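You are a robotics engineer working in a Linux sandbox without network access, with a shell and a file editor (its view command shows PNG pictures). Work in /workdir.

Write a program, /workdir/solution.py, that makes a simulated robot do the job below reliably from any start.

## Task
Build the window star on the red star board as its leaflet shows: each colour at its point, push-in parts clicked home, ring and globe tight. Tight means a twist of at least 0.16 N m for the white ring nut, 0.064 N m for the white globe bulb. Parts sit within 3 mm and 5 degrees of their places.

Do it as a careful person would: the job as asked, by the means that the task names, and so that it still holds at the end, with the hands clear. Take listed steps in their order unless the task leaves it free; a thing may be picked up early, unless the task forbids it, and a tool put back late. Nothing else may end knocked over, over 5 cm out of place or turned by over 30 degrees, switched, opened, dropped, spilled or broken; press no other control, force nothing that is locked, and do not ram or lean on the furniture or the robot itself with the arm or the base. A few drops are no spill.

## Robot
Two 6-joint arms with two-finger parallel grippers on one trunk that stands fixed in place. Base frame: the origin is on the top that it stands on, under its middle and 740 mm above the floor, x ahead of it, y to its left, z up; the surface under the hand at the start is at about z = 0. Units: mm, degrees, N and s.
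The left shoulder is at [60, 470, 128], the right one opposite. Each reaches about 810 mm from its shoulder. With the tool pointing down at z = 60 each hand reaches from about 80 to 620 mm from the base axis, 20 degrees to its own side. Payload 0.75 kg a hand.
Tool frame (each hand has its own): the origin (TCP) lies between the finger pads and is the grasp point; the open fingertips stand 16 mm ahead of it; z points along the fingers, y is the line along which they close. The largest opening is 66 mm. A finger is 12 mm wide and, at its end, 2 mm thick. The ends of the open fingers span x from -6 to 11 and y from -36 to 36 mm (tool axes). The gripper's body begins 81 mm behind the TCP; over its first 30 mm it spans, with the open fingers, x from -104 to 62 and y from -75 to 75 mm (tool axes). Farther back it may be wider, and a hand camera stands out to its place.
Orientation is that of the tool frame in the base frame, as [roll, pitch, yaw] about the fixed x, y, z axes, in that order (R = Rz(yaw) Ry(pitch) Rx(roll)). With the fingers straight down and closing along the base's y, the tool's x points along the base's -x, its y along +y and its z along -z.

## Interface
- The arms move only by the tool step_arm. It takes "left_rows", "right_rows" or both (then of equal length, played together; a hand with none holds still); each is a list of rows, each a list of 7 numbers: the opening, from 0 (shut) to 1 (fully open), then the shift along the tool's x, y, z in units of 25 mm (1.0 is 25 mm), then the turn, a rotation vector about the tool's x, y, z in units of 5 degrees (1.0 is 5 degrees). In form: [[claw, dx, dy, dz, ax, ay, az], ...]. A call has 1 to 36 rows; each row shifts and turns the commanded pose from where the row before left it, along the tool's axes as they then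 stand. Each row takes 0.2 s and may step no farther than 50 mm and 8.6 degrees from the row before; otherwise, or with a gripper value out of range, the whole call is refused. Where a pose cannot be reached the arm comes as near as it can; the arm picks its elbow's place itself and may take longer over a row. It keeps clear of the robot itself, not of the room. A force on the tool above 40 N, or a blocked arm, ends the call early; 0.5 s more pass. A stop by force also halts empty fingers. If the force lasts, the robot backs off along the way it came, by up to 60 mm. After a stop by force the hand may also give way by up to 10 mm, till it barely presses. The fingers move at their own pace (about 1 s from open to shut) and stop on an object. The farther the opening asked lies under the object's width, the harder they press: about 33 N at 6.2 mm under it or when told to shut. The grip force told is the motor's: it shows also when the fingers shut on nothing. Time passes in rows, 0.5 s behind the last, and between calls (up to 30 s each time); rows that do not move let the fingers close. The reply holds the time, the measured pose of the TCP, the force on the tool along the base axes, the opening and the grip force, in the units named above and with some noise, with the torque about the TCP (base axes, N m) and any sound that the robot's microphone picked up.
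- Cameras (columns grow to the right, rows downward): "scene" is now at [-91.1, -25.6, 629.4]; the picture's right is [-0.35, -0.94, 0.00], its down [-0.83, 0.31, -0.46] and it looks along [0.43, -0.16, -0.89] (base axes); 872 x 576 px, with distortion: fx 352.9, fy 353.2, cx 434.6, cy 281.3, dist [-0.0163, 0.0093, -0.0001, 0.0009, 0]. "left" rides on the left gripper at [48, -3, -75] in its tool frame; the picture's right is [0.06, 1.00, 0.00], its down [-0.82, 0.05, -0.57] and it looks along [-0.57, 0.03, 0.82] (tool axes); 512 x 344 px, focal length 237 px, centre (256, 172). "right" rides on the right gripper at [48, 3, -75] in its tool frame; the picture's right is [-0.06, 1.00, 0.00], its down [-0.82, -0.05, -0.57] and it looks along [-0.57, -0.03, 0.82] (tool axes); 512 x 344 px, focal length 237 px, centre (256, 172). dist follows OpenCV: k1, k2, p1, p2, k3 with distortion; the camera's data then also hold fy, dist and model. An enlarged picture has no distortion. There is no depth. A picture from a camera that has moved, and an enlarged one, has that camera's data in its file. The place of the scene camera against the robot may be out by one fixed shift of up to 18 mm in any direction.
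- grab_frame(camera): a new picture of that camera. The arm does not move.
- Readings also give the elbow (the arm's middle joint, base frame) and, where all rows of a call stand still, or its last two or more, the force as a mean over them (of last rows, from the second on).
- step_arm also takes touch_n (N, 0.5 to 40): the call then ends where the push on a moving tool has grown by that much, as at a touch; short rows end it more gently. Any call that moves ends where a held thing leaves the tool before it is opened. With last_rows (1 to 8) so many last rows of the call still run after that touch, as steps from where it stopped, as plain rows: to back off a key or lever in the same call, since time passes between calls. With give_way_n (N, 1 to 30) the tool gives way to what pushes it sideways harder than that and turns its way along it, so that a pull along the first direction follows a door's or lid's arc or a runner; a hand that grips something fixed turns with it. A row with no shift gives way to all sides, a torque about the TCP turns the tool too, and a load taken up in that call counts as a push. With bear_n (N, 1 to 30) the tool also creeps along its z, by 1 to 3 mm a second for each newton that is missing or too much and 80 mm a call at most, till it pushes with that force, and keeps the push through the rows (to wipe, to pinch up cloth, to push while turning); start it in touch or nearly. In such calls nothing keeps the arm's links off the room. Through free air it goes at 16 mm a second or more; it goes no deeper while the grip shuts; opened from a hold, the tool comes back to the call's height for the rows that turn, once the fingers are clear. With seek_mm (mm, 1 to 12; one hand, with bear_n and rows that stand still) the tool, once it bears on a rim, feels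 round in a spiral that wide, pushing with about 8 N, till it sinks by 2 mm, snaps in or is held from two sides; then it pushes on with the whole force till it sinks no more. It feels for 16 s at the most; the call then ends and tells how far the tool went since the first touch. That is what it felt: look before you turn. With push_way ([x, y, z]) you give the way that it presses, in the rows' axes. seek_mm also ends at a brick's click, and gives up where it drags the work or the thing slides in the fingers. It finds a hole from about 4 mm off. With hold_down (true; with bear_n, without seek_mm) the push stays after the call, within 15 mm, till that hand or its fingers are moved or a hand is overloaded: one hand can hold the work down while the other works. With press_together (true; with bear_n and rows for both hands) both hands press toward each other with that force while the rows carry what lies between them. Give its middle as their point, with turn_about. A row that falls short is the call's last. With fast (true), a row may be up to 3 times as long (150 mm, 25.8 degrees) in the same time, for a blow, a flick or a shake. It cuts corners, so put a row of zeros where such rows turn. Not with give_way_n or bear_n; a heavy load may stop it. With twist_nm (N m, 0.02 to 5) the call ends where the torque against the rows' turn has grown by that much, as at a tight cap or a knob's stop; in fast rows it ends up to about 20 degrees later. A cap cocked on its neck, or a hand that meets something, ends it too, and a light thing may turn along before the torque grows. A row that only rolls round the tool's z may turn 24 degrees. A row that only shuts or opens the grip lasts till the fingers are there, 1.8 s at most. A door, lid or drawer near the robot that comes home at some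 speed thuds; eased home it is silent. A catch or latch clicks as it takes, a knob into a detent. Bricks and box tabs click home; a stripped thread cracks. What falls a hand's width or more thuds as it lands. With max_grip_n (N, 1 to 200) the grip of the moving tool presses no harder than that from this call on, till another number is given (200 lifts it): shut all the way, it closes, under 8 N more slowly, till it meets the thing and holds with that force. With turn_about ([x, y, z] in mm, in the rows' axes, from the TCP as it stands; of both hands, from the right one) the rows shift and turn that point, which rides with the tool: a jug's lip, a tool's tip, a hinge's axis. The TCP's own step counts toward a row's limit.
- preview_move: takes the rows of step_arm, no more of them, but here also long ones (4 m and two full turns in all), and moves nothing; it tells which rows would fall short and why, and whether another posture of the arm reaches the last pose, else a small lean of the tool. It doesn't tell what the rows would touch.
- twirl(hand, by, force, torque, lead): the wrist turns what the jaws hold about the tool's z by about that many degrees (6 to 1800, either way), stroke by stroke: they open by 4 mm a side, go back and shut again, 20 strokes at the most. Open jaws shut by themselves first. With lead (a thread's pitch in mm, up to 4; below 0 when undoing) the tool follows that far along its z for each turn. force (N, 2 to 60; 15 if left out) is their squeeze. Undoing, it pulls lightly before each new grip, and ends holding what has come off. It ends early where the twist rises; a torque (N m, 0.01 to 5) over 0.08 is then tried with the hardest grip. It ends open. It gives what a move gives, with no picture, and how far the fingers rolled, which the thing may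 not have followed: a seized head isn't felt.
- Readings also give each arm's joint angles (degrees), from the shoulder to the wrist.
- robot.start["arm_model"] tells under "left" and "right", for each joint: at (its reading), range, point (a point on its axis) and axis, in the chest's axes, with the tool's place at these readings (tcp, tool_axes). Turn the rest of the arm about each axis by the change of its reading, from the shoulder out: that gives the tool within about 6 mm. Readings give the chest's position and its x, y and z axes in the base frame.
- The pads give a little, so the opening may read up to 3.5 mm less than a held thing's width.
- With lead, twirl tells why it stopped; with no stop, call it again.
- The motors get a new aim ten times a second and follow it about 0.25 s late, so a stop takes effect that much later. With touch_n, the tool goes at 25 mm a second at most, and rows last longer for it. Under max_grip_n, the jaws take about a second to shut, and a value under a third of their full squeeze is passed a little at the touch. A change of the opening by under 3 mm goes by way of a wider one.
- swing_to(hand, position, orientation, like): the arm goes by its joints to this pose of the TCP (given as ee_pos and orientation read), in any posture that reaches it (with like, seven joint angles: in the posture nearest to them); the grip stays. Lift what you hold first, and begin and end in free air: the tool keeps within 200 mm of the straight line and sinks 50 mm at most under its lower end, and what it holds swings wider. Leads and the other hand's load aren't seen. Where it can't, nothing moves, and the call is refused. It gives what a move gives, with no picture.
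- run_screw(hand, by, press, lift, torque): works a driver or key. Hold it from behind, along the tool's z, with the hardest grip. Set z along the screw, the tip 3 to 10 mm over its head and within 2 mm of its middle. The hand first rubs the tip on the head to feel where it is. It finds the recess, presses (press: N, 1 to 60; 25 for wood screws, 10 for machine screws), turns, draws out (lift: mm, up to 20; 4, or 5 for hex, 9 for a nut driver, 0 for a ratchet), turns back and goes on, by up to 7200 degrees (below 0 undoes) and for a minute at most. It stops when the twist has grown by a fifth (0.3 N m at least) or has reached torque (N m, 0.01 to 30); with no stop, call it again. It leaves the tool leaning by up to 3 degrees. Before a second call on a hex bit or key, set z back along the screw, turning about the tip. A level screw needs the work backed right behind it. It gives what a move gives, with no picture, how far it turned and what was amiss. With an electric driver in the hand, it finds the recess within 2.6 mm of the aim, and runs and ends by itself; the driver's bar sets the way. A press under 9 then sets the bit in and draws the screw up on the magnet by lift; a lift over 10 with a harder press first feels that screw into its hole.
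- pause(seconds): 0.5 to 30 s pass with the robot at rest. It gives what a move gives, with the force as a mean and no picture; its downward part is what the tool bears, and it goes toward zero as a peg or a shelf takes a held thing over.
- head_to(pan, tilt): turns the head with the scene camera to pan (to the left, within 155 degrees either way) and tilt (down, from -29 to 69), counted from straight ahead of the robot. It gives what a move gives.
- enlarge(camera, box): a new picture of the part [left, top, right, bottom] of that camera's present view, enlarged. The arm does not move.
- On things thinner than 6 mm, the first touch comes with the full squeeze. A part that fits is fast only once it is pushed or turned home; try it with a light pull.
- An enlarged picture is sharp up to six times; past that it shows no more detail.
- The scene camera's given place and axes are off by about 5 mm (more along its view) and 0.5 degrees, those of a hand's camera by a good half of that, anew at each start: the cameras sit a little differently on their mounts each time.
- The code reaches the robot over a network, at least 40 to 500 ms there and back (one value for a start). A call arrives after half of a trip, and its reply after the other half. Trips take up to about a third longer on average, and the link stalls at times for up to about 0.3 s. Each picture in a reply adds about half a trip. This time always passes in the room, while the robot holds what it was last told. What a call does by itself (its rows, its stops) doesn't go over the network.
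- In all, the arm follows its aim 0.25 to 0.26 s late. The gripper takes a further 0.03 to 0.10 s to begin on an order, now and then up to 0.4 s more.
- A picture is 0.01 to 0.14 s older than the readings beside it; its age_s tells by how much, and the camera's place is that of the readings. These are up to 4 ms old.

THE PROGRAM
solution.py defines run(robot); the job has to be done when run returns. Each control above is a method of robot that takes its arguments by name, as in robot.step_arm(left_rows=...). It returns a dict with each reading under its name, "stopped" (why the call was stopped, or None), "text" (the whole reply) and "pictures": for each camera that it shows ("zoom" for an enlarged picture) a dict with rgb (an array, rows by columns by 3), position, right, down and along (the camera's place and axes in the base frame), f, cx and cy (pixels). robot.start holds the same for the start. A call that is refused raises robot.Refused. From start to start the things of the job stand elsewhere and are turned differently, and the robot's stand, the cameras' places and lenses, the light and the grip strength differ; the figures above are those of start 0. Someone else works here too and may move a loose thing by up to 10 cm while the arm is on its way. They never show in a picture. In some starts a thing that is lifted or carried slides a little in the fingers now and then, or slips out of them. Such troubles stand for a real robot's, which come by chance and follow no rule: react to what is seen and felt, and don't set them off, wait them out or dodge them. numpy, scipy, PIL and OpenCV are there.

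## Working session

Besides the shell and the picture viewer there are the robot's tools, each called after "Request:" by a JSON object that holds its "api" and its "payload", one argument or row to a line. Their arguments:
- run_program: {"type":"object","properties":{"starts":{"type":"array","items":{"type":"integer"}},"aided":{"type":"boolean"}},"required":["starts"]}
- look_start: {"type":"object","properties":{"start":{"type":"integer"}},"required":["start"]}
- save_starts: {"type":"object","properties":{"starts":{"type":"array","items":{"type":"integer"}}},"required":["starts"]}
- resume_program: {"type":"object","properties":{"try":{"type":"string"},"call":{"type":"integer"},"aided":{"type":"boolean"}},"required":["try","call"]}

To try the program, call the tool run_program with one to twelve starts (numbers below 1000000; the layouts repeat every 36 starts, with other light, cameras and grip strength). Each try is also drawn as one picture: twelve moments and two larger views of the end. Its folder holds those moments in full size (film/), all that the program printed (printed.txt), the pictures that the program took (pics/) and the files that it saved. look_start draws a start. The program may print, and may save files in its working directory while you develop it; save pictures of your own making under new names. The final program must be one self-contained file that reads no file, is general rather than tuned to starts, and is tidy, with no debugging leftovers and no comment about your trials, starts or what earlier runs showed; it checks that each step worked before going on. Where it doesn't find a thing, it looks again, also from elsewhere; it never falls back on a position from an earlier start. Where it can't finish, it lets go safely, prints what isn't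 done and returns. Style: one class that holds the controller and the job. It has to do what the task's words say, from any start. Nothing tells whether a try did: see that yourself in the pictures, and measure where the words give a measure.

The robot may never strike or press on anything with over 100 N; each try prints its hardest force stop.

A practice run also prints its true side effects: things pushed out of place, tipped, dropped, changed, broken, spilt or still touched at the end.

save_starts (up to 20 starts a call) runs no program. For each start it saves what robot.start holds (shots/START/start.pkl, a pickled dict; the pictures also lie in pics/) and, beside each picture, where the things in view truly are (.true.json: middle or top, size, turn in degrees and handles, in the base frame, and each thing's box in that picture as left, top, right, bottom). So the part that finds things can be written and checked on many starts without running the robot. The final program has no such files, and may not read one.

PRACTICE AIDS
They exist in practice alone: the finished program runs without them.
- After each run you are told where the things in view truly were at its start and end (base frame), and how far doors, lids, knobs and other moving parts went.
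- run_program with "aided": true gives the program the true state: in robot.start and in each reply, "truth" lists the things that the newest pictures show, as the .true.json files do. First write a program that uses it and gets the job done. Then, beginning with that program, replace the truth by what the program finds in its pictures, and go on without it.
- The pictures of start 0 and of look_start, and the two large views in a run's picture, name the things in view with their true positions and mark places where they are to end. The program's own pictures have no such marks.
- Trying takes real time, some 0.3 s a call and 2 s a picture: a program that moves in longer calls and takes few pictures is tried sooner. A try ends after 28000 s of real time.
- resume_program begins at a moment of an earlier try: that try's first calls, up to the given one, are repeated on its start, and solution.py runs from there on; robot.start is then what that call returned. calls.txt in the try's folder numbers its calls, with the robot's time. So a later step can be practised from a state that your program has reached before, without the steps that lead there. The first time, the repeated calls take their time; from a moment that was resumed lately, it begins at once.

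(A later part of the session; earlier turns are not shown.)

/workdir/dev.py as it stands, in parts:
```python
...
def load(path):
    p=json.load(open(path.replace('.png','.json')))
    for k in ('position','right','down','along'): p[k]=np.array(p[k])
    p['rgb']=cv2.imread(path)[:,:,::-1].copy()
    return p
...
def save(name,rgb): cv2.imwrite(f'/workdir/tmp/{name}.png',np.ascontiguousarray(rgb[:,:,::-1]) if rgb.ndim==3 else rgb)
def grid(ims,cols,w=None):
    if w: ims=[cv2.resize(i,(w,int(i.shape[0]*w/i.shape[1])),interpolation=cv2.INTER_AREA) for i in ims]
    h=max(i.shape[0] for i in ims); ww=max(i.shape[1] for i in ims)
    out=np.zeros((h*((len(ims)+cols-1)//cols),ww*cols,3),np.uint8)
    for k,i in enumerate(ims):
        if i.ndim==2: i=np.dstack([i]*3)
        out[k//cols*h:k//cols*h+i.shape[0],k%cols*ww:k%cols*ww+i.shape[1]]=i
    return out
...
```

```bash
cd /workdir && cat src/f_plan.py; cat exp/devtail.py; cat exp/drop.py; cat exp/none.py; cat mk.sh
```

```text
# ---------------------------------------------------------------- keeping clear

# Boxes (x, y, z ranges) round the gripper's half with y > 0: rail, camera stalk, motor, housing, wrist.
BODY = np.array([((-28, 21), (0, 75), (-97, -68)), ((20, 63), (0, 13), (-98, -73)), ((-47, 12), (0, 22), (-135, -85)),
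                 ((-127, -45), (0, 25), (-140, -96)), ((-42, 42), (0, 42), (-225, -130))], float)
# The bench in the board's frame: bulb rack, globe stand, fuse rest, basket; where the leaflets and the wall begin.
BLOCKS = np.array([((109, 131), (-411, -155), (0, 23.5)), ((22, 52), (-411, -375), (0, 23.5)),
                   ((-104, -90), (164, 171), (0, 21)), ((-104, -90), (191, 198), (0, 21)), ((-150, 200), (445, 800), (0, 150))])
LEAFLET_FOOT, LEAFLET_END, LEAFLET_LEAN, WALL = 172.0, -480.0, 30.0, -562.0
NO_PLAN = {"cost": math.inf}


def balls_of(kind, pose):
    balls = SHAPES[kind]["balls"]
    return np.c_[carry(pose, balls[:, :3]), balls[:, 3]]


def finger_boxes(opening):
    depths = (0, 3, 7, 12, 18, 26, 38, 86)
    return np.array([((max(-1.2 - 0.37 * far, -31), 8.6 + 0.24 * far),
                      (opening / 2 + 0.1 * near, opening / 2 + min(2 + 0.44 * far, 28)), (16 - far, 16 - near))
                     for near, far in zip(depths, depths[1:])])


def box_gaps(boxes, points):
    """The distance from each point to the nearest box; below zero inside one."""
    beyond = np.maximum(boxes[:, None, :, 0] - points, points - boxes[:, None, :, 1])
    return (np.linalg.norm(np.maximum(beyond, 0), axis=2) + np.minimum(beyond.max(axis=2), 0)).min(axis=0)


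def box_points(boxes):
    """The corners of these boxes and of their mirror images."""
    corners = np.concatenate([boxes[:, (0, 1, 2), ends] for ends in itertools.product((0, 1), repeat=3)])
    return np.r_[corners, corners * [1, -1, 1]]


def beyond_star(points):
    """How far points in the board's frame lie outside its outline."""
    angle = np.radians(np.abs(wrapped(np.degrees(np.arctan2(points[..., 1], points[..., 0])), 72)))
    radius = np.hypot(points[..., 0], points[..., 1])
    return np.maximum(0.438 * (radius * np.cos(angle) - 125) + 0.899 * radius * np.sin(angle), radius - 125)


def beyond_mat(points):
    low, high = np.min(MAT, axis=0), np.max(MAT, axis=0)
    return np.maximum(low - points[..., :2], points[..., :2] - high).max(axis=-1)


def floor_gaps(room, points, margin=0.0):
    """The distance of points from the table, and from the mat and the deck (the board, later the gold star) with a margin round them."""
    points = carry(inverse(room["board"]), points)
    height = points[:, 2]
    return np.min([height, np.maximum(beyond_mat(points) - margin, height - MAT_TOP),
                   np.maximum(beyond_star(points) - margin, height - room["deck"])], axis=0)


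def furniture_gaps(room, points):
    """The distance of points from the blocks, the leaflets, the wall and the robot's posts."""
    local = carry(inverse(room["board"]), points)
    facing = turn(Y * LEAFLET_LEAN) @ -X
    gaps = [box_gaps(BLOCKS, local), local[:, 1] - WALL,
            np.maximum((local - X * LEAFLET_FOOT) @ facing, LEAFLET_END - local[:, 1])]
    for x, y, radius, height in room["posts"]:
        gaps.append(np.maximum(np.hypot(points[:, 0] - x, points[:, 1] - y) - radius, points[:, 2] - height))
    return np.min(gaps, axis=0)


def clearance(room, tool, boxes):
    """The room that these boxes of the gripper have: to the floor, and to everything else.

    The fingertips have to pass a step in the floor, while their flanks may brush it.
    """
    corners = box_points(boxes)
    points, margin = carry(tool, corners), np.interp(corners[:, 2], (9, 16), (-1, 2.5))
    balls = carry(inverse(tool), room["balls"][:, :3])
    balls[:, 1] = np.abs(balls[:, 1])
    near = ((balls > boxes[:, :, 0].min(axis=0) - 30) & (balls < boxes[:, :, 1].max(axis=0) + 30)).all(axis=1)
    to_balls = (box_gaps(boxes, balls[near]) - room["balls"][near, 3]).min(initial=25)
    return floor_gaps(room, points, margin).min(), min(furniture_gaps(room, points).min(), to_balls)


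def load_clearance(room, balls):
    """The room that a carried thing has."""
    points, others = balls[:, :3], room["balls"]
    others = others[((others[:, :3] > points.min(axis=0) - 35) & (others[:, :3] < points.max(axis=0) + 35)).all(axis=1)]
    gaps = (np.linalg.norm(points[:, None] - others[:, :3], axis=2) - others[:, 3]).min(axis=1, initial=30)
    return (np.min([gaps, floor_gaps(room, points), furniture_gaps(room, points)], axis=0) - balls[:, 3]).min()


def arm_gap(arm, joints, tool):
    """The room that the upper arm has to the wall, and the hand to the zone round the arm's foot."""
    foot = arm["shoulder"] * [1, 1, 0] + arm["errors"][9:12]
    corner = foot[1] + 300 * arm["side"] * np.sin(np.radians(joints[:2])).prod()
    return min(corner - arm["wall"] - 65, np.linalg.norm(carry(tool, (-8, 0, -50)) - foot + (15, 7 * arm["side"], 0)) - 196)


def strain(arm, tool):
    """How awkward a pose of the tool is; infinite where the arm cannot hold it."""
    joints = joints_for(arm, tool)
    if joints is None:
        return math.inf
    spare = np.minimum(joints - arm["range"][:, 0], arm["range"][:, 1] - joints).min()
    bend, gap = joints[2] - arm["crook"], arm_gap(arm, joints, tool)
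    if spare < 5 or bend < 20 or joints[4] < 14 or gap < 0:
        return math.inf
    return (2 * ramp(spare, 15, 5) + 6 * ramp(bend, 60, 20) ** 2 + 3 * ramp(joints[4], 40, 14) ** 2
            + 10 * ramp(gap, 22, 0) ** 2 + abs(joints[3]) / 60 + abs(joints[5]) / 200)


def hover_over(tool):
    return shifted(tool, 25 * Z - 20 * tool[:3, 2])


def pose_cost(room, arm, tools, opening):
    """How awkward and how tight a row of tool poses is; infinite if one of them will not do."""
    cost = max(strain(arm, tool) for tool in (*tools[:2], tools[-1]))
    gaps = np.full(3, math.inf)
    for tool in tools if cost < math.inf else ():
        gaps = np.minimum(gaps, [min(clearance(room, tool, BODY)), *clearance(room, tool, finger_boxes(opening))])
        if (gaps < [5, -2.5, 0]).any():
            return math.inf
    body, floor, aside = gaps
    return cost + 10 * ramp(body, 22, 5) ** 2 + 10 * ramp(floor, -0.3, -2.5) + 13 * ramp(aside, 9, 0) ** 2


def raised(arm, joints, height):
    """A posture with the tool lifted to a height, and drawn in or out as far as that takes."""
    tool = tool_at(arm, joints)
    inward = unit((arm["shoulder"] - tool[:3, 3]) * [1, 1, 0])
    for distance in sorted(range(-120, 200, 15), key=abs):
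        lifted = shifted(tool, Z * max(height - tool[2, 3], 0) + inward * distance)
        if strain(arm, lifted) < max(strain(arm, tool), 8) and joints_for(arm, lifted)[2] > min(joints[2], 50) - 1:
            return joints_for(arm, lifted)
    return joints


def route(room, arm, start, goal, opening, load):
    """The postures by which the arm gets clear from one to another; load holds balls in the tool's frame."""
    def gap(joints):
        tool = tool_at(arm, joints)
        gaps = [arm_gap(arm, joints, tool), *clearance(room, tool, BODY), *clearance(room, tool, finger_boxes(opening))]
        if load is not None:
            gaps.append(load_clearance(room, np.c_[carry(tool, load[:, :3]), load[:, 3]]))
        return min(gaps)

    def shortfall(stops):
        worst = 0.0
        for first, second in zip(stops, stops[1:]):
            count = math.ceil((np.abs(second - first) * [1, 1, 1, 0.5, 0.5, 0.3]).max() / 2.5) + 1
            for joints in np.linspace(first, second, count + 1)[1:]:
                wanted = min(22, *(own - 1 + 1.5 * np.abs(joints - end).max() for end, own in ends))
                worst = max(worst, wanted - gap(joints))
        return worst

    ends, best = [(start, gap(start)), (goal, gap(goal))], None
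    for height, tucked in ((0, False), (115, False), (170, False), (230, False), (170, True), (0, True)):
        stops = [start, raised(arm, start, height), raised(arm, goal, height), goal]
        if tucked:
            stops[2:2] = [np.array([max(end[0], 12), -15, 100, 0, 95, end[5]]) for end in (start, goal)]
        lacking = shortfall(stops)
        if best is None or lacking < best[0] - 1:
            best = lacking, stops[1:]
        if lacking <= 0:
            break
    return best[1]


def grip_choices(grips, poses):
    """The tool poses, none too slanted, that hold a part in these poses, as (cost, spin, tool, pose)."""
    choices = []
    for spin, grip in grips:
        for pose in poses:
            tool = pose @ grip
            if tool[2, 2] < -0.45 and abs(tool[2, 1]) < 0.3:
                choices.append(((angle_between(tool[:3, 2], -Z) / 25) ** 2 + 10 * abs(tool[2, 1]), spin, tool, pose))
    return choices


def best_choice(room, arm, choices, opening, lift):
    """The cheapest of these grips that the arm can take, hover over and lift by `lift`."""
    best = (math.inf, None, None)
    strained = [(cost + strain(arm, tool), cost, tool, pose) for cost, _, tool, pose in choices]
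    for bound, cost, tool, pose in sorted(strained, key=lambda choice: choice[0]):
        if bound >= best[0] - 0.1:
            break
        cost += pose_cost(room, arm, [tool, hover_over(tool), *(shifted(tool, Z * up) for up in (7, 16, lift))], opening)
        cost += 3 * sum(np.abs(step_between(tool, failed)).max() < 14 for failed in room["failed"])
        if cost < best[0]:
            best = cost, tool, pose
    return best


def plan_transfer(room, arm, kind, hold, pose, goals, lift):
    """The best way to take a part to one of its goal poses without a change of grip."""
    options, best = [], NO_PLAN
    for tilt, grips in hold["grips"].items():
        takes = grip_choices(grips, [pose])
        sets = grip_choices(grips, goals) if takes else []
        blind = hold["blind"][1] * (abs(tilt - CAMERA_TILT) < hold["blind"][0])
        for spin in range(0, 72, 12) if kind == "star" else [None]:
            pair = [[choice for choice in choices if spin in (None, choice[1] % 72)] for choices in (takes, sets)]
            if all(pair):
                options.append((blind + sum(min(choice[0] for choice in choices) for choices in pair), blind, *pair))
    for opening, narrow in ((hold["opening"], 0), (hold["opening"] - 7, 4)):
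        for bound, blind, takes, sets in sorted(options, key=lambda option: option[0]):
            if bound + narrow >= best["cost"]:
                break
            take_cost, take, _ = best_choice(room, arm, takes, opening, 40)
            if narrow + blind + take_cost < best["cost"]:
                set_cost, put, goal = best_choice(room, arm, sets, opening, lift)
                best = min(best, {"cost": narrow + blind + take_cost + set_cost, "grip": inverse(pose) @ take,
                                  "put": put, "goal": goal, "hold": dict(hold, opening=opening)}, key=cost_of)
    return best


def cost_of(plan):
    return plan["cost"]


def plan_put(room, arm, goals, lift):
    """The best way to set the held part on one of its goal poses, as (cost, tool, pose)."""
    kind = arm["part"]["kind"]
    grips = [(spin, pose_of(0 * X, turn(Z * spin)) @ inverse(arm["held"])) for spin in range(0, 360, 72 if kind == "star" else 12)]
    return best_choice(room, arm, grip_choices(grips, goals), arm["hold"]["opening"], lift)


def plan_look(room, arm, point, distance):
    """A pose of the tool whose camera looks steeply down on a point; None if there is none."""
    choices = []
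    for yaw, tilt in itertools.product(range(0, 360, 30), (-30, -15, 0, 20)):
        rotation = turn(Z * yaw) @ turn(Y * -tilt) @ DOWN
        camera = pose_of(0 * X, rotation) @ arm["mount"]
        tool = pose_of(point - distance * camera[:3, 2] - camera[:3, 3], rotation)
        line = point - np.arange(35, distance, 10)[:, None] * camera[:3, 2]
        hidden = load_clearance(room, np.c_[line, np.full(len(line), 10)]) < 0
        choices.append(((angle_between(camera[:3, 2], -Z) / 35) ** 2 + 4 * hidden, yaw, tool, None))
    return best_choice(room, arm, choices, FULL_OPENING, 0)[1]


def plan_peek(room, arm, hover, points):
    """A pose near hover from which the camera sees these points past the fingers and the held part."""
    view = make_view(arm["picture"], true_mount(arm))
    view["cover"] = finger_cover(view, np.eye(4), arm["hold"]["width"])
    cover_up(view, SHAPES[arm["part"]["kind"]], arm["held"], 1.5)
    choices = []
    for distance, angle in itertools.product(range(0, 36, 5), range(0, 360, 30)):
        tool = shifted(hover, distance * heading(angle))
        hidden = sample(view["cover"], project(view, carry(inverse(tool), points))) > 0
        choices.append((30 * hidden.mean() + distance / 2.5, angle, tool, None))
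    tool = best_choice(room, arm, choices, arm["hold"]["width"], 0)[1]
    return hover if tool is None else tool


def stopovers(room, kind):
    """Where and how a part can be put down for a new grip, as (pose when let go, pose at rest)."""
    def crowding(spot):
        gap = np.linalg.norm(room["balls"][:, :2] - spot[:2], axis=1).min() - SHAPES[kind]["radius"]
        return -min(gap, 55)

    def lying(spot, yaw, tilt):
        rotation = turn(Z * yaw) @ turn(Y * tilt)
        return pose_of(spot - Z * (SHAPES[kind]["hull"] @ rotation[2]).min(), rotation)

    return [(lying(spot, yaw, let_go), lying(spot, yaw, at_rest))
            for spot in sorted(carry(room["board"], SPOTS), key=crowding)[:1 if kind == "star" else 2]
            for let_go, at_rest in SETTLES[kind].items() for yaw in (range(0, 360, 45) if let_go else [0])]


def seated(kind, pose, seats):
    """The pose in a seat that takes the least turning from this one."""
    seat = max(seats, key=lambda seat: seat[:3, 2] @ pose[:3, 2])
    rotation = lean(pose[:3, 2], seat[:3, 2]) @ pose[:3, :3]
    if kind == "star":
        rotation = turn(Z * wrapped(bearing(seat[:3, 0]) - bearing(rotation[:, 0]), 72)) @ rotation
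    return pose_of(seat[:3, 3], rotation)




import pickle, time, re, os
np.set_printoptions(precision=2, suppress=True, linewidth=200)
class Abort(Exception): pass
class D:
    troubles=0; max_troubles=8; max_clock=2000
    f=None; seen=[]; n=0; clock=0; log=[]; truth={}; t0=time.time(); b=None
    @staticmethod
    def note(*a):
        if D.f is None: D.f=open('log.txt','a',buffering=1)
        if a[0]=='TROUBLE': D.troubles+=1
        if a[0] in('PLAN','round','TROUBLE') and (D.troubles>D.max_troubles or D.clock>D.max_clock):
            _print('ABORT',file=D.f); raise Abort('dev cap')
        _print(f'[{D.n} {D.clock:.0f}s]',*[round(float(x),2) if isinstance(x,(float,np.floating)) else x for x in a],file=D.f)
    @staticmethod
    def call(b,name,k,r):
        D.n+=1; D.clock=r.get('clock',D.clock); D.b=b
        for t in r.get('truth') or []: D.truth[(t['name'],t.get('id'))]=t
        D.last_truth=r.get('truth') or getattr(D,'last_truth',[])
        extra={k:v for k,v in r.items() if not k.startswith(('left','right','chest','head')) and k not in('text','clock','truth','pictures','stops so far') and v is not None}
        if 'clock' in r and (extra or name in('twirl',) or 'bear_n' in k): D.note('  >',name,extra,r['text'].split('clock')[0].strip()[:400])
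        with open('calls.pkl','ab') as f:
            pickle.dump((name,k,{a:v for a,v in r.items() if a!='pictures'},{h:(m['errors'],m['slack'],m['lead']) for h,m in b.arms.items()}),f)
    @staticmethod
    def state(b,tag=''):
        d={k:v for k,v in b.__dict__.items() if k not in('robot',)}; d['_steps']=STEPS
        pickle.dump(d,open(f'state{D.n}.pkl','wb')); D.note('STATE',tag)
    @staticmethod
    def kindof(name):
        w=name.split(); return {'globe':'globe','push-in':w[0]}.get(w[1],w[-1])
    @staticmethod
    def true(kind,pose):
        off=D.b.board@pose_of([-373.3,84.7,0]); c=[(carry(off,t['centre']),t) for t in getattr(D,'last_truth',[]) if D.kindof(t['name'])==kind]
        c=[x for x in c if np.linalg.norm(x[0]-pose[:3,3])<45]
        return min(c,key=lambda x:np.linalg.norm(x[0]-pose[:3,3])) if c else None
    @staticmethod
    def err(kind,pose):
        t=D.true(kind,pose); return '' if t is None else f"err {(pose[:3,3]-t[0]).round(1)} tilt {angle_between(Z,pose[:3,2]):.0f}/{t[1]['tilt']}"
    @staticmethod
    def near(kind,pose):
        t=D.true(kind,pose); return '' if t is None else f"T {[int(x) for x in t[1]['centre']]} {t[1]['tilt']} {t[1]['yaw']:.0f}"
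    @staticmethod
    def dump(tag,view,**k):
        v=dict(view,maps={},rgb=cv2.imencode('.jpg',np.clip(view['rgb'],0,255).astype(np.uint8),[1,97])[1],cover=None if view['cover'] is None else cv2.imencode('.png',view['cover'])[1])
        pickle.dump(dict(view=v,board=D.b.board,**k),open(f'v{D.n:04d}_{tag}.pkl','wb'))
    @staticmethod
    def restore(b,path):
        b.__dict__.update(pickle.load(open(path,'rb'))); old=b.__dict__.pop('_steps',[]); [p.update(place=STEPS[[q is p['place'] for q in old].index(True)]) for p in b.parts if 'place' in p]; D.b=b; D.last_truth=b.robot.start.get('truth') or b.reading.get('truth') or []; D.n=int(re.findall(r'state(\d+)',path)[0])
    @staticmethod
    def parts(b):
        D.note('SURVEY',len(b.parts),'; '.join(f"{p['kind']} {p['pose'][:3,3].round().astype(int)} m{p['merit']:.2f} t{angle_between(Z,p['pose'][:3,2]):.0f}{'+'*len(p['others'])}" for p in b.parts if not p['placed']))
        D.state(b,'survey')

import builtins, traceback
_print=builtins.print
def dev_run(robot,body=lambda robot:StarBuilder(robot).build()):
    global print
    print=lambda *a:D.note('PRINT',*a)
    try: body(robot)
    except Abort: _print('ABORT')
    except Exception: _print(traceback.format_exc()[-600:]); D.note('CRASH',traceback.format_exc())
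run=dev_run
class Dropper(StarBuilder):
    def swing(self,hand,stops):
        arm=self.arms[hand]; n=sum(p['placed'] for p in self.parts)
        if arm['part'] and n in self.drops:
            f=self.drops.pop(n); P=[self.joints(hand)]+list(stops)
            L=np.cumsum([0]+[np.abs(b-a)[:3].max()+1e-6 for a,b in zip(P,P[1:])]); t=f*L[-1]
            q=np.array([np.interp(t,L,[p[j] for p in P]) for j in range(6)])
            super().swing(hand,[p for p,l in zip(P[1:],L[1:]) if l<t]+[q])
            D.note('DROP',arm['part']['kind'],self.tool(hand)[:3,3])
            self.grip(hand,self.width(hand)+14); self.grip(hand,0); self.forget_aim(hand)
            raise Trouble('TEST: the held thing left the tool')
        super().swing(hand,stops)
def body(robot):
    b=Dropper(robot); rng=np.random.default_rng(int(abs(robot.start['right_ee_pos'][0]*10+robot.start['left_ee_pos'][1]*1000+robot.start['pictures']['scene']['rgb'].sum())))
    groups=[[0],[1],[2,3,4,5,6],[8],[9,10,11,12,13],[14,15,16,17,18],[19]]
    b.drops={int(rng.choice(groups[g])):rng.uniform(.1,1) for g in rng.choice(7,3,replace=False,p=np.array([1,1,2,1,2,2,1])/10)}
    D.max_troubles=16; D.max_clock=2300; D.note('DROPS',b.drops); b.build()
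def run(robot): dev_run(robot,body)

#!/bin/bash
cd /workdir; cat src/*.py exp/devtail.py > star.py; if [ -n "$1" ]; then cat star.py "$@" > solution.py; fi
```

```bash
cd /workdir && cat dev.py exp/lg.sh; exp/lg.sh 025_start39 0 90 'lower|push' 200
```

```text
import json, pickle, numpy as np, cv2, glob, os
from scipy.spatial.transform import Rotation as Rot
np.set_printoptions(precision=2, suppress=True, linewidth=170)
def load(path):
    p=json.load(open(path.replace('.png','.json')))
    for k in ('position','right','down','along'): p[k]=np.array(p[k])
    p['rgb']=cv2.imread(path)[:,:,::-1].copy()
    return p
def camR(p): return np.array([p['right'],p['down'],p['along']]).T
def onplane(p,uv,z):
    uv=np.atleast_2d(uv).astype(float)
    d=np.c_[(uv[:,0]-p['cx'])/p['f'],(uv[:,1]-p['cy'])/p.get('fy',p['f']),np.ones(len(uv))]@camR(p).T
    return p['position']+d*((z-p['position'][2])/d[:,2])[:,None]
def proj(p,X):
    c=(np.atleast_2d(X)-p['position'])@camR(p)
    return np.c_[c[:,0]/c[:,2]*p['f']+p['cx'],c[:,1]/c[:,2]*p.get('fy',p['f'])+p['cy']]
def save(name,rgb): cv2.imwrite(f'/workdir/tmp/{name}.png',np.ascontiguousarray(rgb[:,:,::-1]) if rgb.ndim==3 else rgb)
def grid(ims,cols,w=None):
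    if w: ims=[cv2.resize(i,(w,int(i.shape[0]*w/i.shape[1])),interpolation=cv2.INTER_AREA) for i in ims]
    h=max(i.shape[0] for i in ims); ww=max(i.shape[1] for i in ims)
    out=np.zeros((h*((len(ims)+cols-1)//cols),ww*cols,3),np.uint8)
    for k,i in enumerate(ims):
        if i.ndim==2: i=np.dstack([i]*3)
        out[k//cols*h:k//cols*h+i.shape[0],k%cols*ww:k%cols*ww+i.shape[1]]=i
    return out
def overlay(view,items,zoom=1,box=None):
    import star as S
    im=np.clip(view['rgb'],0,255).astype(np.uint8); o=np.zeros(2)
    if box is not None:
        c=np.round(S.project(view,box[0])).astype(int); h=int(box[1]*view['f']/np.linalg.norm(view['pose'][:3,3]-box[0]))
        im=cv2.copyMakeBorder(im,2000,2000,2000,2000,0)[c[1]-h+2000:c[1]+h+2000,c[0]-h+2000:c[0]+h+2000]; o=c-h; zoom=box[2]/(2*h)
        if im.shape[0]!=2*h or im.shape[1]!=2*h: return np.zeros((box[2],box[2],3),np.uint8)
    im=cv2.resize(im,None,fx=zoom,fy=zoom,interpolation=cv2.INTER_CUBIC)
    for it in items:
        sh,pose=it[:2]; col=it[2] if len(it)>2 else (255,0,255)
        P,T,N,C=S.outline(sh,S.carry(S.inverse(pose),view['pose'][:3,3])); P=S.carry(pose,P)
        if view.get('cover') is not None and len(P): k=S.sample(view['cover'],S.project(view,P))==0; P=P[k]; C=C[k]
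        for uv,c in zip((S.project(view,P)-o+.5)*zoom-.5,C):
            if abs(uv).max()<5000: cv2.circle(im,tuple(int(v*16) for v in uv),14,(0,255,255) if c=='inner' else col,-1,cv2.LINE_AA,4)
    return im
def kindof(name):
    w=name.split()
    return {'globe':'globe','push-in':w[0]}.get(w[1],w[-1])
def calls(run):
    out=[]
    with open(f'/workdir/runs/{run}/calls.pkl','rb') as f:
        while True:
            try: out.append(pickle.load(f))
            except EOFError: return out
def plot(series,w=420,h=300,lim=None,line=False,title=''):
    im=np.full((h,w,3),255,np.uint8); A=np.concatenate(series)
    lo,hi=(A.min(0),A.max(0)) if lim is None else map(np.array,lim)
    f=lambda p:((np.array(p)-lo)/(hi-lo)*[w-20,-(h-20)]+[10,h-10]).astype(int)
    cv2.line(im,tuple(f([lo[0],0])),tuple(f([hi[0],0])),(200,200,200)); cv2.line(im,tuple(f([0,lo[1]])),tuple(f([0,hi[1]])),(200,200,200))
    for k,s in enumerate(series):
        c=[(220,0,0),(0,0,220),(0,150,0),(200,120,0),(150,0,150),(0,150,150)][k%6]
        if line: cv2.polylines(im,[f(s).astype(np.int32)],False,c,1,cv2.LINE_AA)
        for p in f(s): cv2.circle(im,tuple(p),1,c,-1)
    cv2.putText(im,f'{title} x {lo[0]:.1f}..{hi[0]:.1f} y {lo[1]:.1f}..{hi[1]:.1f}',(5,14),0,.45,(0,0,0),1,cv2.LINE_AA); cv2.rectangle(im,(0,0),(w-1,h-1),(0,0,0))
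    return im
def ortho(view,c,half,z,res=2,step=20):
    import star as S
    hx,hy=(half,half) if np.isscalar(half) else half
    xs=c[0]+hx-(np.arange(int(2*hx*res))+.5)/res; ys=c[1]+hy-(np.arange(int(2*hy*res))+.5)/res
    P=np.stack(np.broadcast_arrays(xs[:,None],ys[None],z),-1)
    im=np.clip(255*(S.sample(view['rgb'],S.project(view,P))/220)**.7,0,255).astype(np.uint8)
    for x in range(-1000,1000,step):
        for y in range(-1000,1000,step):
            cv2.circle(im,(int((hy-y)*res),int((hx-x)*res)),2 if x%100==0 and y%100==0 else 1,(255,0,255) if x and y else (0,255,255),-1)
    return im
def dumps(run,pat='*',half=36,px=400,cols=4,name='a',maxn=20):
    import star as S
    ims=[]
    for f in sorted(sum([glob.glob(f'/workdir/runs/{run}/v{p}.pkl') for p in pat.split()],[]))[:maxn]:
        d=undump(f); k=f[:-4].split('_')[-1]; d['view']['rgb']=255*(d['view']['rgb']/230)**.7
        im=overlay(d['view'],[(d.get('shape') or S.SHAPES[k],d['pose'])],box=(d['pose'][:3,3],half if k!='star' else 130,px)); im=cv2.resize(im,(px,px))
        cv2.putText(im,f.split('start')[-1][:-4],(3,14),0,.5,(255,255,0),1,cv2.LINE_AA); ims.append(im)
    save(name,grid(ims,cols))
def undump(f):
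    d=pickle.load(open(f,'rb')); v=d['view']
    if v['rgb'].ndim<3:
        v['rgb']=cv2.imdecode(v['rgb'],1)
        if v['cover'] is not None: v['cover']=cv2.imdecode(v['cover'],0)
    if v['cover'] is None: v['cover']=np.zeros(v['rgb'].shape[:2],np.uint8)
    v['rgb']=v['rgb'].astype(np.float32); return d
def survey(s):
    d=pickle.load(open(f'/workdir/data/s{s}.pkl','rb'))
    for v in d['views']: v['rgb']=cv2.imdecode(v['rgb'],1).astype(np.float32); v['cover']=np.zeros(v['rgb'].shape[:2],np.uint8)
    for t in d['truth']: t['kind']=kindof(t['name']); t['p']=(d['board']@np.r_[np.array(t['centre'])-[373.3,-84.7,0],1])[:3]
    return d
def bestview(d,p):
    import star as S
    return min(d['views'][1:],key=lambda v:(np.abs(S.project(v,p)-[436,288])/[436,288]).max())
def multi(specs,half=40,px=300,cols=5,name='a',prior=False):
    import star as S
    ims=[]
    for spec in specs.split():
        run,pat=spec.split(':'); run=run.replace('.','_start')
        for f in sorted(glob.glob(f'/workdir/runs/{run}/v{pat}*.pkl')):
            d=undump(f); k=f[:-4].split('_')[-1]; d['view']['rgb']=255*(d['view']['rgb']/230)**.7
            if k=='tile': continue
            sh=d.get('shape') or S.SHAPES[k]
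            im=overlay(d['view'],[(sh,d['pose'])]+([(sh,d['prior'],(0,255,0))] if prior and 'prior' in d else []),box=(d['pose'][:3,3],half if k!='star' else 130,px)); im=cv2.resize(im,(px,px))
            cv2.putText(im,f.split('start')[-1][:-4],(3,14),0,.5,(255,255,0),1,cv2.LINE_AA); ims.append(im)
    save(name,grid(ims,cols))
#!/bin/bash
# lg.sh RUN from to [pattern-to-drop]
awk -v a=$2 -v b=$3 '{n=substr($1,2)+0; if(n>=a&&n<=b)print}' /workdir/runs/$1/log.txt | grep -vE "${4:-lower|STATE|SURVEY|fingers \[|sight}" | sed -E 's/ +/ /g' | cut -c1-${5:-150}
[0 0s] DROPS {17: 0.4647051194826076, 1: 0.22946400410454604, 19: 0.3396978992038272}
[7 5s] board [364.89 -72.23 8.81] [ 0.08 0.43 -0.1 ] 0.86
[14 5s] SURVEY 20 yellow [ 260 -361 38] m1.38 t0; holder [ 327 -353 36] m1.28 t0; purple [ 416 -510 38] m1.26 t0; blue [ 423 -229 38] m1.25 t0; red [ 488 -500 38] m1.25 t0; orange [ 389 -431 38] m1.22
[14 5s] STATE survey
[14 5s] PLAN fuse right 0.65 [205.2 37.84 3.2 ] tilts 90 0 0 open 22 rest None merit 1.08 0
[16 20s] fingers [-1.68 -3.53 1.11 0.01 -0.18 -0.01] 0.99
[16 20s] sight [ 17.07 -15.37 -22.56 10.5 -0.89 -0.58] 0.5 59.86
[18 23s] fingers [-0.04 -0.03 0.08 0.04 -0.13 -0.02] 1.0
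[18 23s] sight [ 6.06 2.14 -36.73 1.48 -2.11 3.29] 0.36 45.55
[20 28s] fingers [-0.02 0.03 0.04 0.04 -0.12 0.02] 1.0
[20 28s] sight [ 20.63 -17.71 -14.26 0.68 -12.69 -0.33] 0.52 64.62
[22 31s] fingers [-0.01 -0.03 -0.02 0.03 -0.06 -0.03] 0.95
[22 31s] sight [-3.14 -1.88 -3.13 -0.24 -0.01 0.21] 0.06 10.6
[24 34s] look fuse [ 3.02 -16.22 -0.03 0. 0. -49.28] -0.27 err [ 3.4 -16.1 0.2] tilt 90/60
[24 34s] PRINT glass fuse: the part is not where it was.
[24 34s] TROUBLE fuse the part is not where it was
[35 43s] SURVEY 20 yellow [ 260 -361 38] m1.37 t0; purple [ 416 -510 38] m1.28 t0; holder [ 327 -353 36] m1.28 t0; blue [ 423 -229 38] m1.25 t0; red [ 488 -501 38] m1.24 t0; orange [ 389 -431 38] m1.2
[35 43s] STATE survey
[35 43s] PLAN fuse right 1.13 [205.15 37.83 3.2 ] tilts 90 0 0 open 22 rest None merit 1.08 0
[37 61s] look fuse [22.23 -7.72 -0.14 0.01 -0.01 0.03] -0.05 err [22.6 -7.6 0.1] tilt 90/60
[37 61s] PRINT glass fuse: the part is not where it was.
[37 61s] TROUBLE fuse the part is not where it was
[48 71s] SURVEY 20 yellow [ 260 -361 38] m1.38 t0; holder [ 327 -353 36] m1.27 t0; purple [ 416 -510 38] m1.26 t0; blue [ 423 -229 38] m1.26 t0; red [ 488 -500 38] m1.24 t0; orange [ 389 -431 38] m1.2
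[48 71s] STATE survey
[48 71s] PLAN fuse right 3.58 [205.22 37.8 3.2 ] tilts 90 0 0 open 22 rest None merit 0.99 0
[50 87s] look fuse [19.64 -7.34 -0.43 -0.03 0.03 0.84] 0.54 err [20.1 -7.3 -0.2] tilt 90/60
[50 87s] PLAN fuse right 17.74 [224.86 30.46 2.77] tilts 90 0 0 open 15 rest [169.99 -11.88 3.2 ] merit 1.0 0
[52 97s] look fuse [-1.97 -5.89 0.09 0.02 -0.02 -1.94] 0.89 err [ 18.1 -13.2 -0.1] tilt 90/60
[64 109s] last [ 1.05 0.2 -2.75] 6.92
[67 114s] grip 4.9 [-0.36 -3.04 2.87 -0.66 -0.23 -0.23] err [ 18.1 -17.2 -0.1] tilt 90/66
[79 134s] PLAN fuse right 0.45 [169.99 -11.88 3.2 ] tilts 90 0 0 open 22 rest None merit 1.0 0
[81 135s] look fuse [ -4.26 -13.85 -2.32 -0.05 0. 4.55] 0.71 err [ 21. -13.6 -2.1] tilt 90/60
[81 135s] PLAN fuse right 8.77 [165.74 -25.73 0.88] tilts 90 0 0 open 22 rest None merit 1.0 0
[83 136s] look fuse [ 1.54 0.34 -1.34 -0.11 -0.01 0.25] 0.92 err [ 22.6 -13.3 -3.5] tilt 90/60
[86 140s] HELD UP [ 0.7 -0.24 -7.4 ] 8.67
[89 143s] grip 5.5 [ 0.94 -0. 8.06 0.18 0.2 0.27] err [ 26.6 -12.3 -4.5] tilt 90/145
```

```bash
cd /workdir && for s in 37 38 39 40 43 44 46 49 50 51 52 53; do echo == $s; grep -E "sight" runs/025_start$s/log.txt | head -5 | sed -E 's/ +/ /g'; done; ls runs/025_start39 | head -30; ls runs/025_start39/pics | head -30
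```

```text
== 37
[16 19s] sight [-9.6 6.62 -0.5 -0.23 1.57 1.25] 0.92 107.29
[18 22s] sight [-0.23 -0.48 0.35 -0.28 0.32 -0.11] 0.9 110.27
[20 27s] sight [-0.1 0.37 0.53 -0.05 0.07 -0.12] 0.92 95.55
[22 30s] sight [-0.24 -1.65 0.88 -0.06 -0.42 0.22] 0.9 161.85
[36 50s] sight [-0.14 0.05 0.35 0. -0.01 -0.05] 0.95 29.45
== 38
[21 23s] sight [ 0.82 -5.75 -1.63 -1.34 0.25 2.3 ] 0.89 109.13
[23 26s] sight [ 0.48 0.49 -0.1 -0.62 -0.84 -0.32] 0.97 119.59
[25 31s] sight [-0.49 -0.06 0.76 0.16 -0.06 -0.02] 0.95 102.16
[27 35s] sight [-0.16 1.04 0.69 0.07 -0.17 -0.04] 0.94 155.77
[41 52s] sight [ 0.17 -0.35 0.05 -0.19 -0.06 -0.22] 0.99 37.62
== 39
[16 20s] sight [ 17.07 -15.37 -22.56 10.5 -0.89 -0.58] 0.5 59.86
[18 23s] sight [ 6.06 2.14 -36.73 1.48 -2.11 3.29] 0.36 45.55
[20 28s] sight [ 20.63 -17.71 -14.26 0.68 -12.69 -0.33] 0.52 64.62
[22 31s] sight [-3.14 -1.88 -3.13 -0.24 -0.01 0.21] 0.06 10.6
[92 147s] sight [ 5.01 -6.3 0.41 0.04 0.02 0.45] 0.36 14.45
== 40
[16 23s] sight [11.61 -4.22 -3.14 -1.78 -1.26 0.82] 0.93 119.62
[18 26s] sight [-0.21 1.15 -0.5 -0.98 -0.5 -0.28] 0.97 121.54
[20 30s] sight [-0.41 0.08 0.52 0.07 -0.42 -0.14] 0.95 100.92
[22 33s] sight [ 1.58 0.36 0.98 0.16 -0.03 -0.07] 0.95 156.21
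[35 52s] sight [ 0.45 -0.38 -0.03 -0.28 -0.1 -0.3 ] 0.99 41.48
== 43
[21 44s] sight [-8.7 11.91 0.42 2.93 1.25 0.04] 0.93 123.64
[23 47s] sight [-0.07 0.94 -0.71 -0.02 -0.43 -0.22] 0.98 115.66
[25 53s] sight [ 0.81 -0.75 0.38 0.11 0.01 -0.01] 0.95 97.22
[27 56s] sight [-0.27 1.01 1.07 -0.05 -0.43 -0.14] 0.95 158.28
[94 182s] sight [ 0.32 -0.04 -0.15 -0.14 -0.02 -0.27] 1.0 22.94
== 44
[14 21s] sight [ 3.29 -15.61 -1.03 0.14 0.23 2.49] 0.95 108.37
[16 24s] sight [ 1.59 0.59 -0.65 0.01 -0.86 -0.23] 0.97 113.03
[18 28s] sight [-0.47 -0.3 -0.15 0.1 0.04 -0.02] 0.95 100.01
[20 32s] sight [ 0.21 0.35 0.38 0.01 -0.2 -0.15] 0.94 157.17
[71 109s] sight [ 0.67 -0.29 -0.22 -0.23 -0.12 -0.23] 0.99 35.7
== 46
[21 32s] sight [-9.31 21.35 2.26 4.73 3.31 -3.98] 0.91 128.06
[23 36s] sight [ 0.04 0.99 -0.53 -0.11 -0.41 -0.28] 0.97 116.42
[25 41s] sight [ 0.2 -1. 0.61 0.02 -0.02 -0.07] 0.94 100.94
[27 45s] sight [ 0.28 1.16 1.06 0. -0.26 -0.15] 0.95 155.08
[41 66s] sight [ 0.41 0.35 -0.13 -0.17 -0.12 -0.24] 0.98 40.03
== 49
[14 20s] sight [-4.39 -1.87 3.12 -0.65 2.4 -2.04] 0.94 115.95
[16 24s] sight [ 0.12 0.91 -1.51 -0.39 -0.04 -0.07] 0.96 136.7
[18 28s] sight [-0.62 0.3 0.19 0.02 0.17 -0.12] 0.95 103.76
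[20 32s] sight [ 0.3 1.15 1.4 0.2 -0.21 -0.04] 0.96 156.83
[34 49s] sight [ 0.39 0.9 0.24 0.12 -0.14 -0.05] 0.93 44.73
== 50
[16 28s] sight [ 5.77 0.98 -0.83 1.75 1.27 -0.49] 0.94 124.53
[18 31s] sight [-0.05 0.77 -0.86 -0.47 -0.67 -0.21] 0.96 129.14
[20 36s] sight [-0.68 0.34 0.86 0.13 0. -0.2 ] 0.95 101.32
[22 39s] sight [ 0.19 0.1 1.18 0.14 -0.19 -0.22] 0.95 154.99
[39 61s] sight [ 0.3 -0.54 0.02 -0.18 -0.07 -0.33] 0.99 42.57
== 51
[16 25s] sight [ 2.71 -4.42 2.53 5.85 -4.43 5.63] 0.35 48.83
[18 28s] sight [ 13.03 -20.13 -10.72 1.08 -11.35 2.15] 0.58 79.72
[20 33s] sight [-2.88 6.33 10.81 -0.68 4.7 -1.7 ] 0.95 95.82
[22 36s] sight [ 1.95 2.55 7.74 -0.62 0.31 0.25] 0.95 167.32
[42 65s] sight [-0.54 1.13 0.35 -0. 0.02 -0.1 ] 0.92 30.32
== 52
[16 19s] sight [ 9.89 -24.43 -1.87 -3.22 -1.17 3.91] 0.91 103.63
[18 22s] sight [ 0.79 0.84 -0.97 -0.02 -0.7 -0.25] 0.96 112.42
[20 27s] sight [-0.46 0.3 0.59 -0.06 -0.11 -0.01] 0.95 99.57
[22 30s] sight [ 1.65 0.11 1.3 0.23 -0.16 -0.16] 0.93 155.78
[36 48s] sight [-0.2 -0.97 0.43 -0.02 0. 0.1 ] 0.95 40.1
== 53
[16 23s] sight [ 4. -0.98 -2.39 -0.99 -0.22 -0.61] 0.9 108.74
[18 26s] sight [-0.1 0.29 -0.11 -0.5 -0.7 -0.3 ] 0.97 117.58
[20 30s] sight [-0.74 0.22 1.37 0.17 -0.12 -0.07] 0.96 100.29
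[22 33s] sight [ 0.48 0.67 1.63 0.26 -0.29 -0.09] 0.93 151.01
[62 94s] sight [-0.3 -0.52 0.79 0.13 0.1 0.02] 0.97 37.67
calls.pkl
calls.txt
film
film.png
log.txt
pics
printed.txt
solution.py
state14.pkl
state191.pkl
state202.pkl
state213.pkl
state224.pkl
state334.pkl
state345.pkl
state35.pkl
state356.pkl
state367.pkl
state48.pkl
v0008_tile.pkl
v0009_tile.pkl
v0010_tile.pkl
v0011_tile.pkl
v0012_tile.pkl
v0013_tile.pkl
v0014_tile.pkl
v0024_look_fuse.pkl
v0029_tile.pkl
v0030_tile.pkl
v0031_tile.pkl
000_left.json
000_left.png
000_right.json
000_right.png
000_scene.json
000_scene.png
004_scene.json
004_scene.png
005_zoom.json
005_zoom.png
006_zoom.json
006_zoom.png
007_zoom.json
007_zoom.png
008_zoom.json
008_zoom.png
009_zoom.json
009_zoom.png
010_zoom.json
010_zoom.png
011_zoom.json
011_zoom.png
013_zoom.json
013_zoom.png
014_zoom.json
014_zoom.png
015_zoom.json
015_zoom.png
018_right.json
018_right.png
```

```bash
cd /workdir && python -c "
from dev import *
ims=[]
for s in (39,51,52):
    fs=sorted(glob.glob(f'runs/025_start{s}/pics/*_right.png'))[1:5]
    print(fs)
    ims+=[load(f)['rgb'] for f in fs]
save('a',grid(ims,4,400))
"; head -30 runs/025_start39/calls.txt
```

```text
['runs/025_start39/pics/018_right.png', 'runs/025_start39/pics/020_right.png', 'runs/025_start39/pics/023_right.png', 'runs/025_start39/pics/025_right.png']
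['runs/025_start51/pics/090_right.png', 'runs/025_start51/pics/093_right.png', 'runs/025_start51/pics/095_right.png', 'runs/025_start51/pics/098_right.png']
['runs/025_start52/pics/018_right.png', 'runs/025_start52/pics/020_right.png', 'runs/025_start52/pics/023_right.png', 'runs/025_start52/pics/025_right.png']
1 1.6 s step_arm
2 3.4 s step_arm
3 4.6 s head_to
4 4.7 s grab_frame
5 4.9 s enlarge
6 5.2 s enlarge
7 5.4 s enlarge
8 5.6 s enlarge
9 5.9 s enlarge
10 9.0 s enlarge
11 10.9 s enlarge
12 13.1 s enlarge
13 13.5 s enlarge
14 15.3 s enlarge
15 20.2 s step_arm
16 20.3 s grab_frame
17 23.0 s step_arm
18 23.1 s grab_frame
19 27.6 s step_arm
20 27.8 s grab_frame
21 30.9 s step_arm
22 31.0 s grab_frame
23 33.5 s step_arm
24 33.6 s enlarge
25 34.6 s step_arm
26 35.4 s step_arm
27 36.8 s step_arm
28 42.8 s step_arm
29 43.0 s enlarge
30 43.3 s enlarge
```

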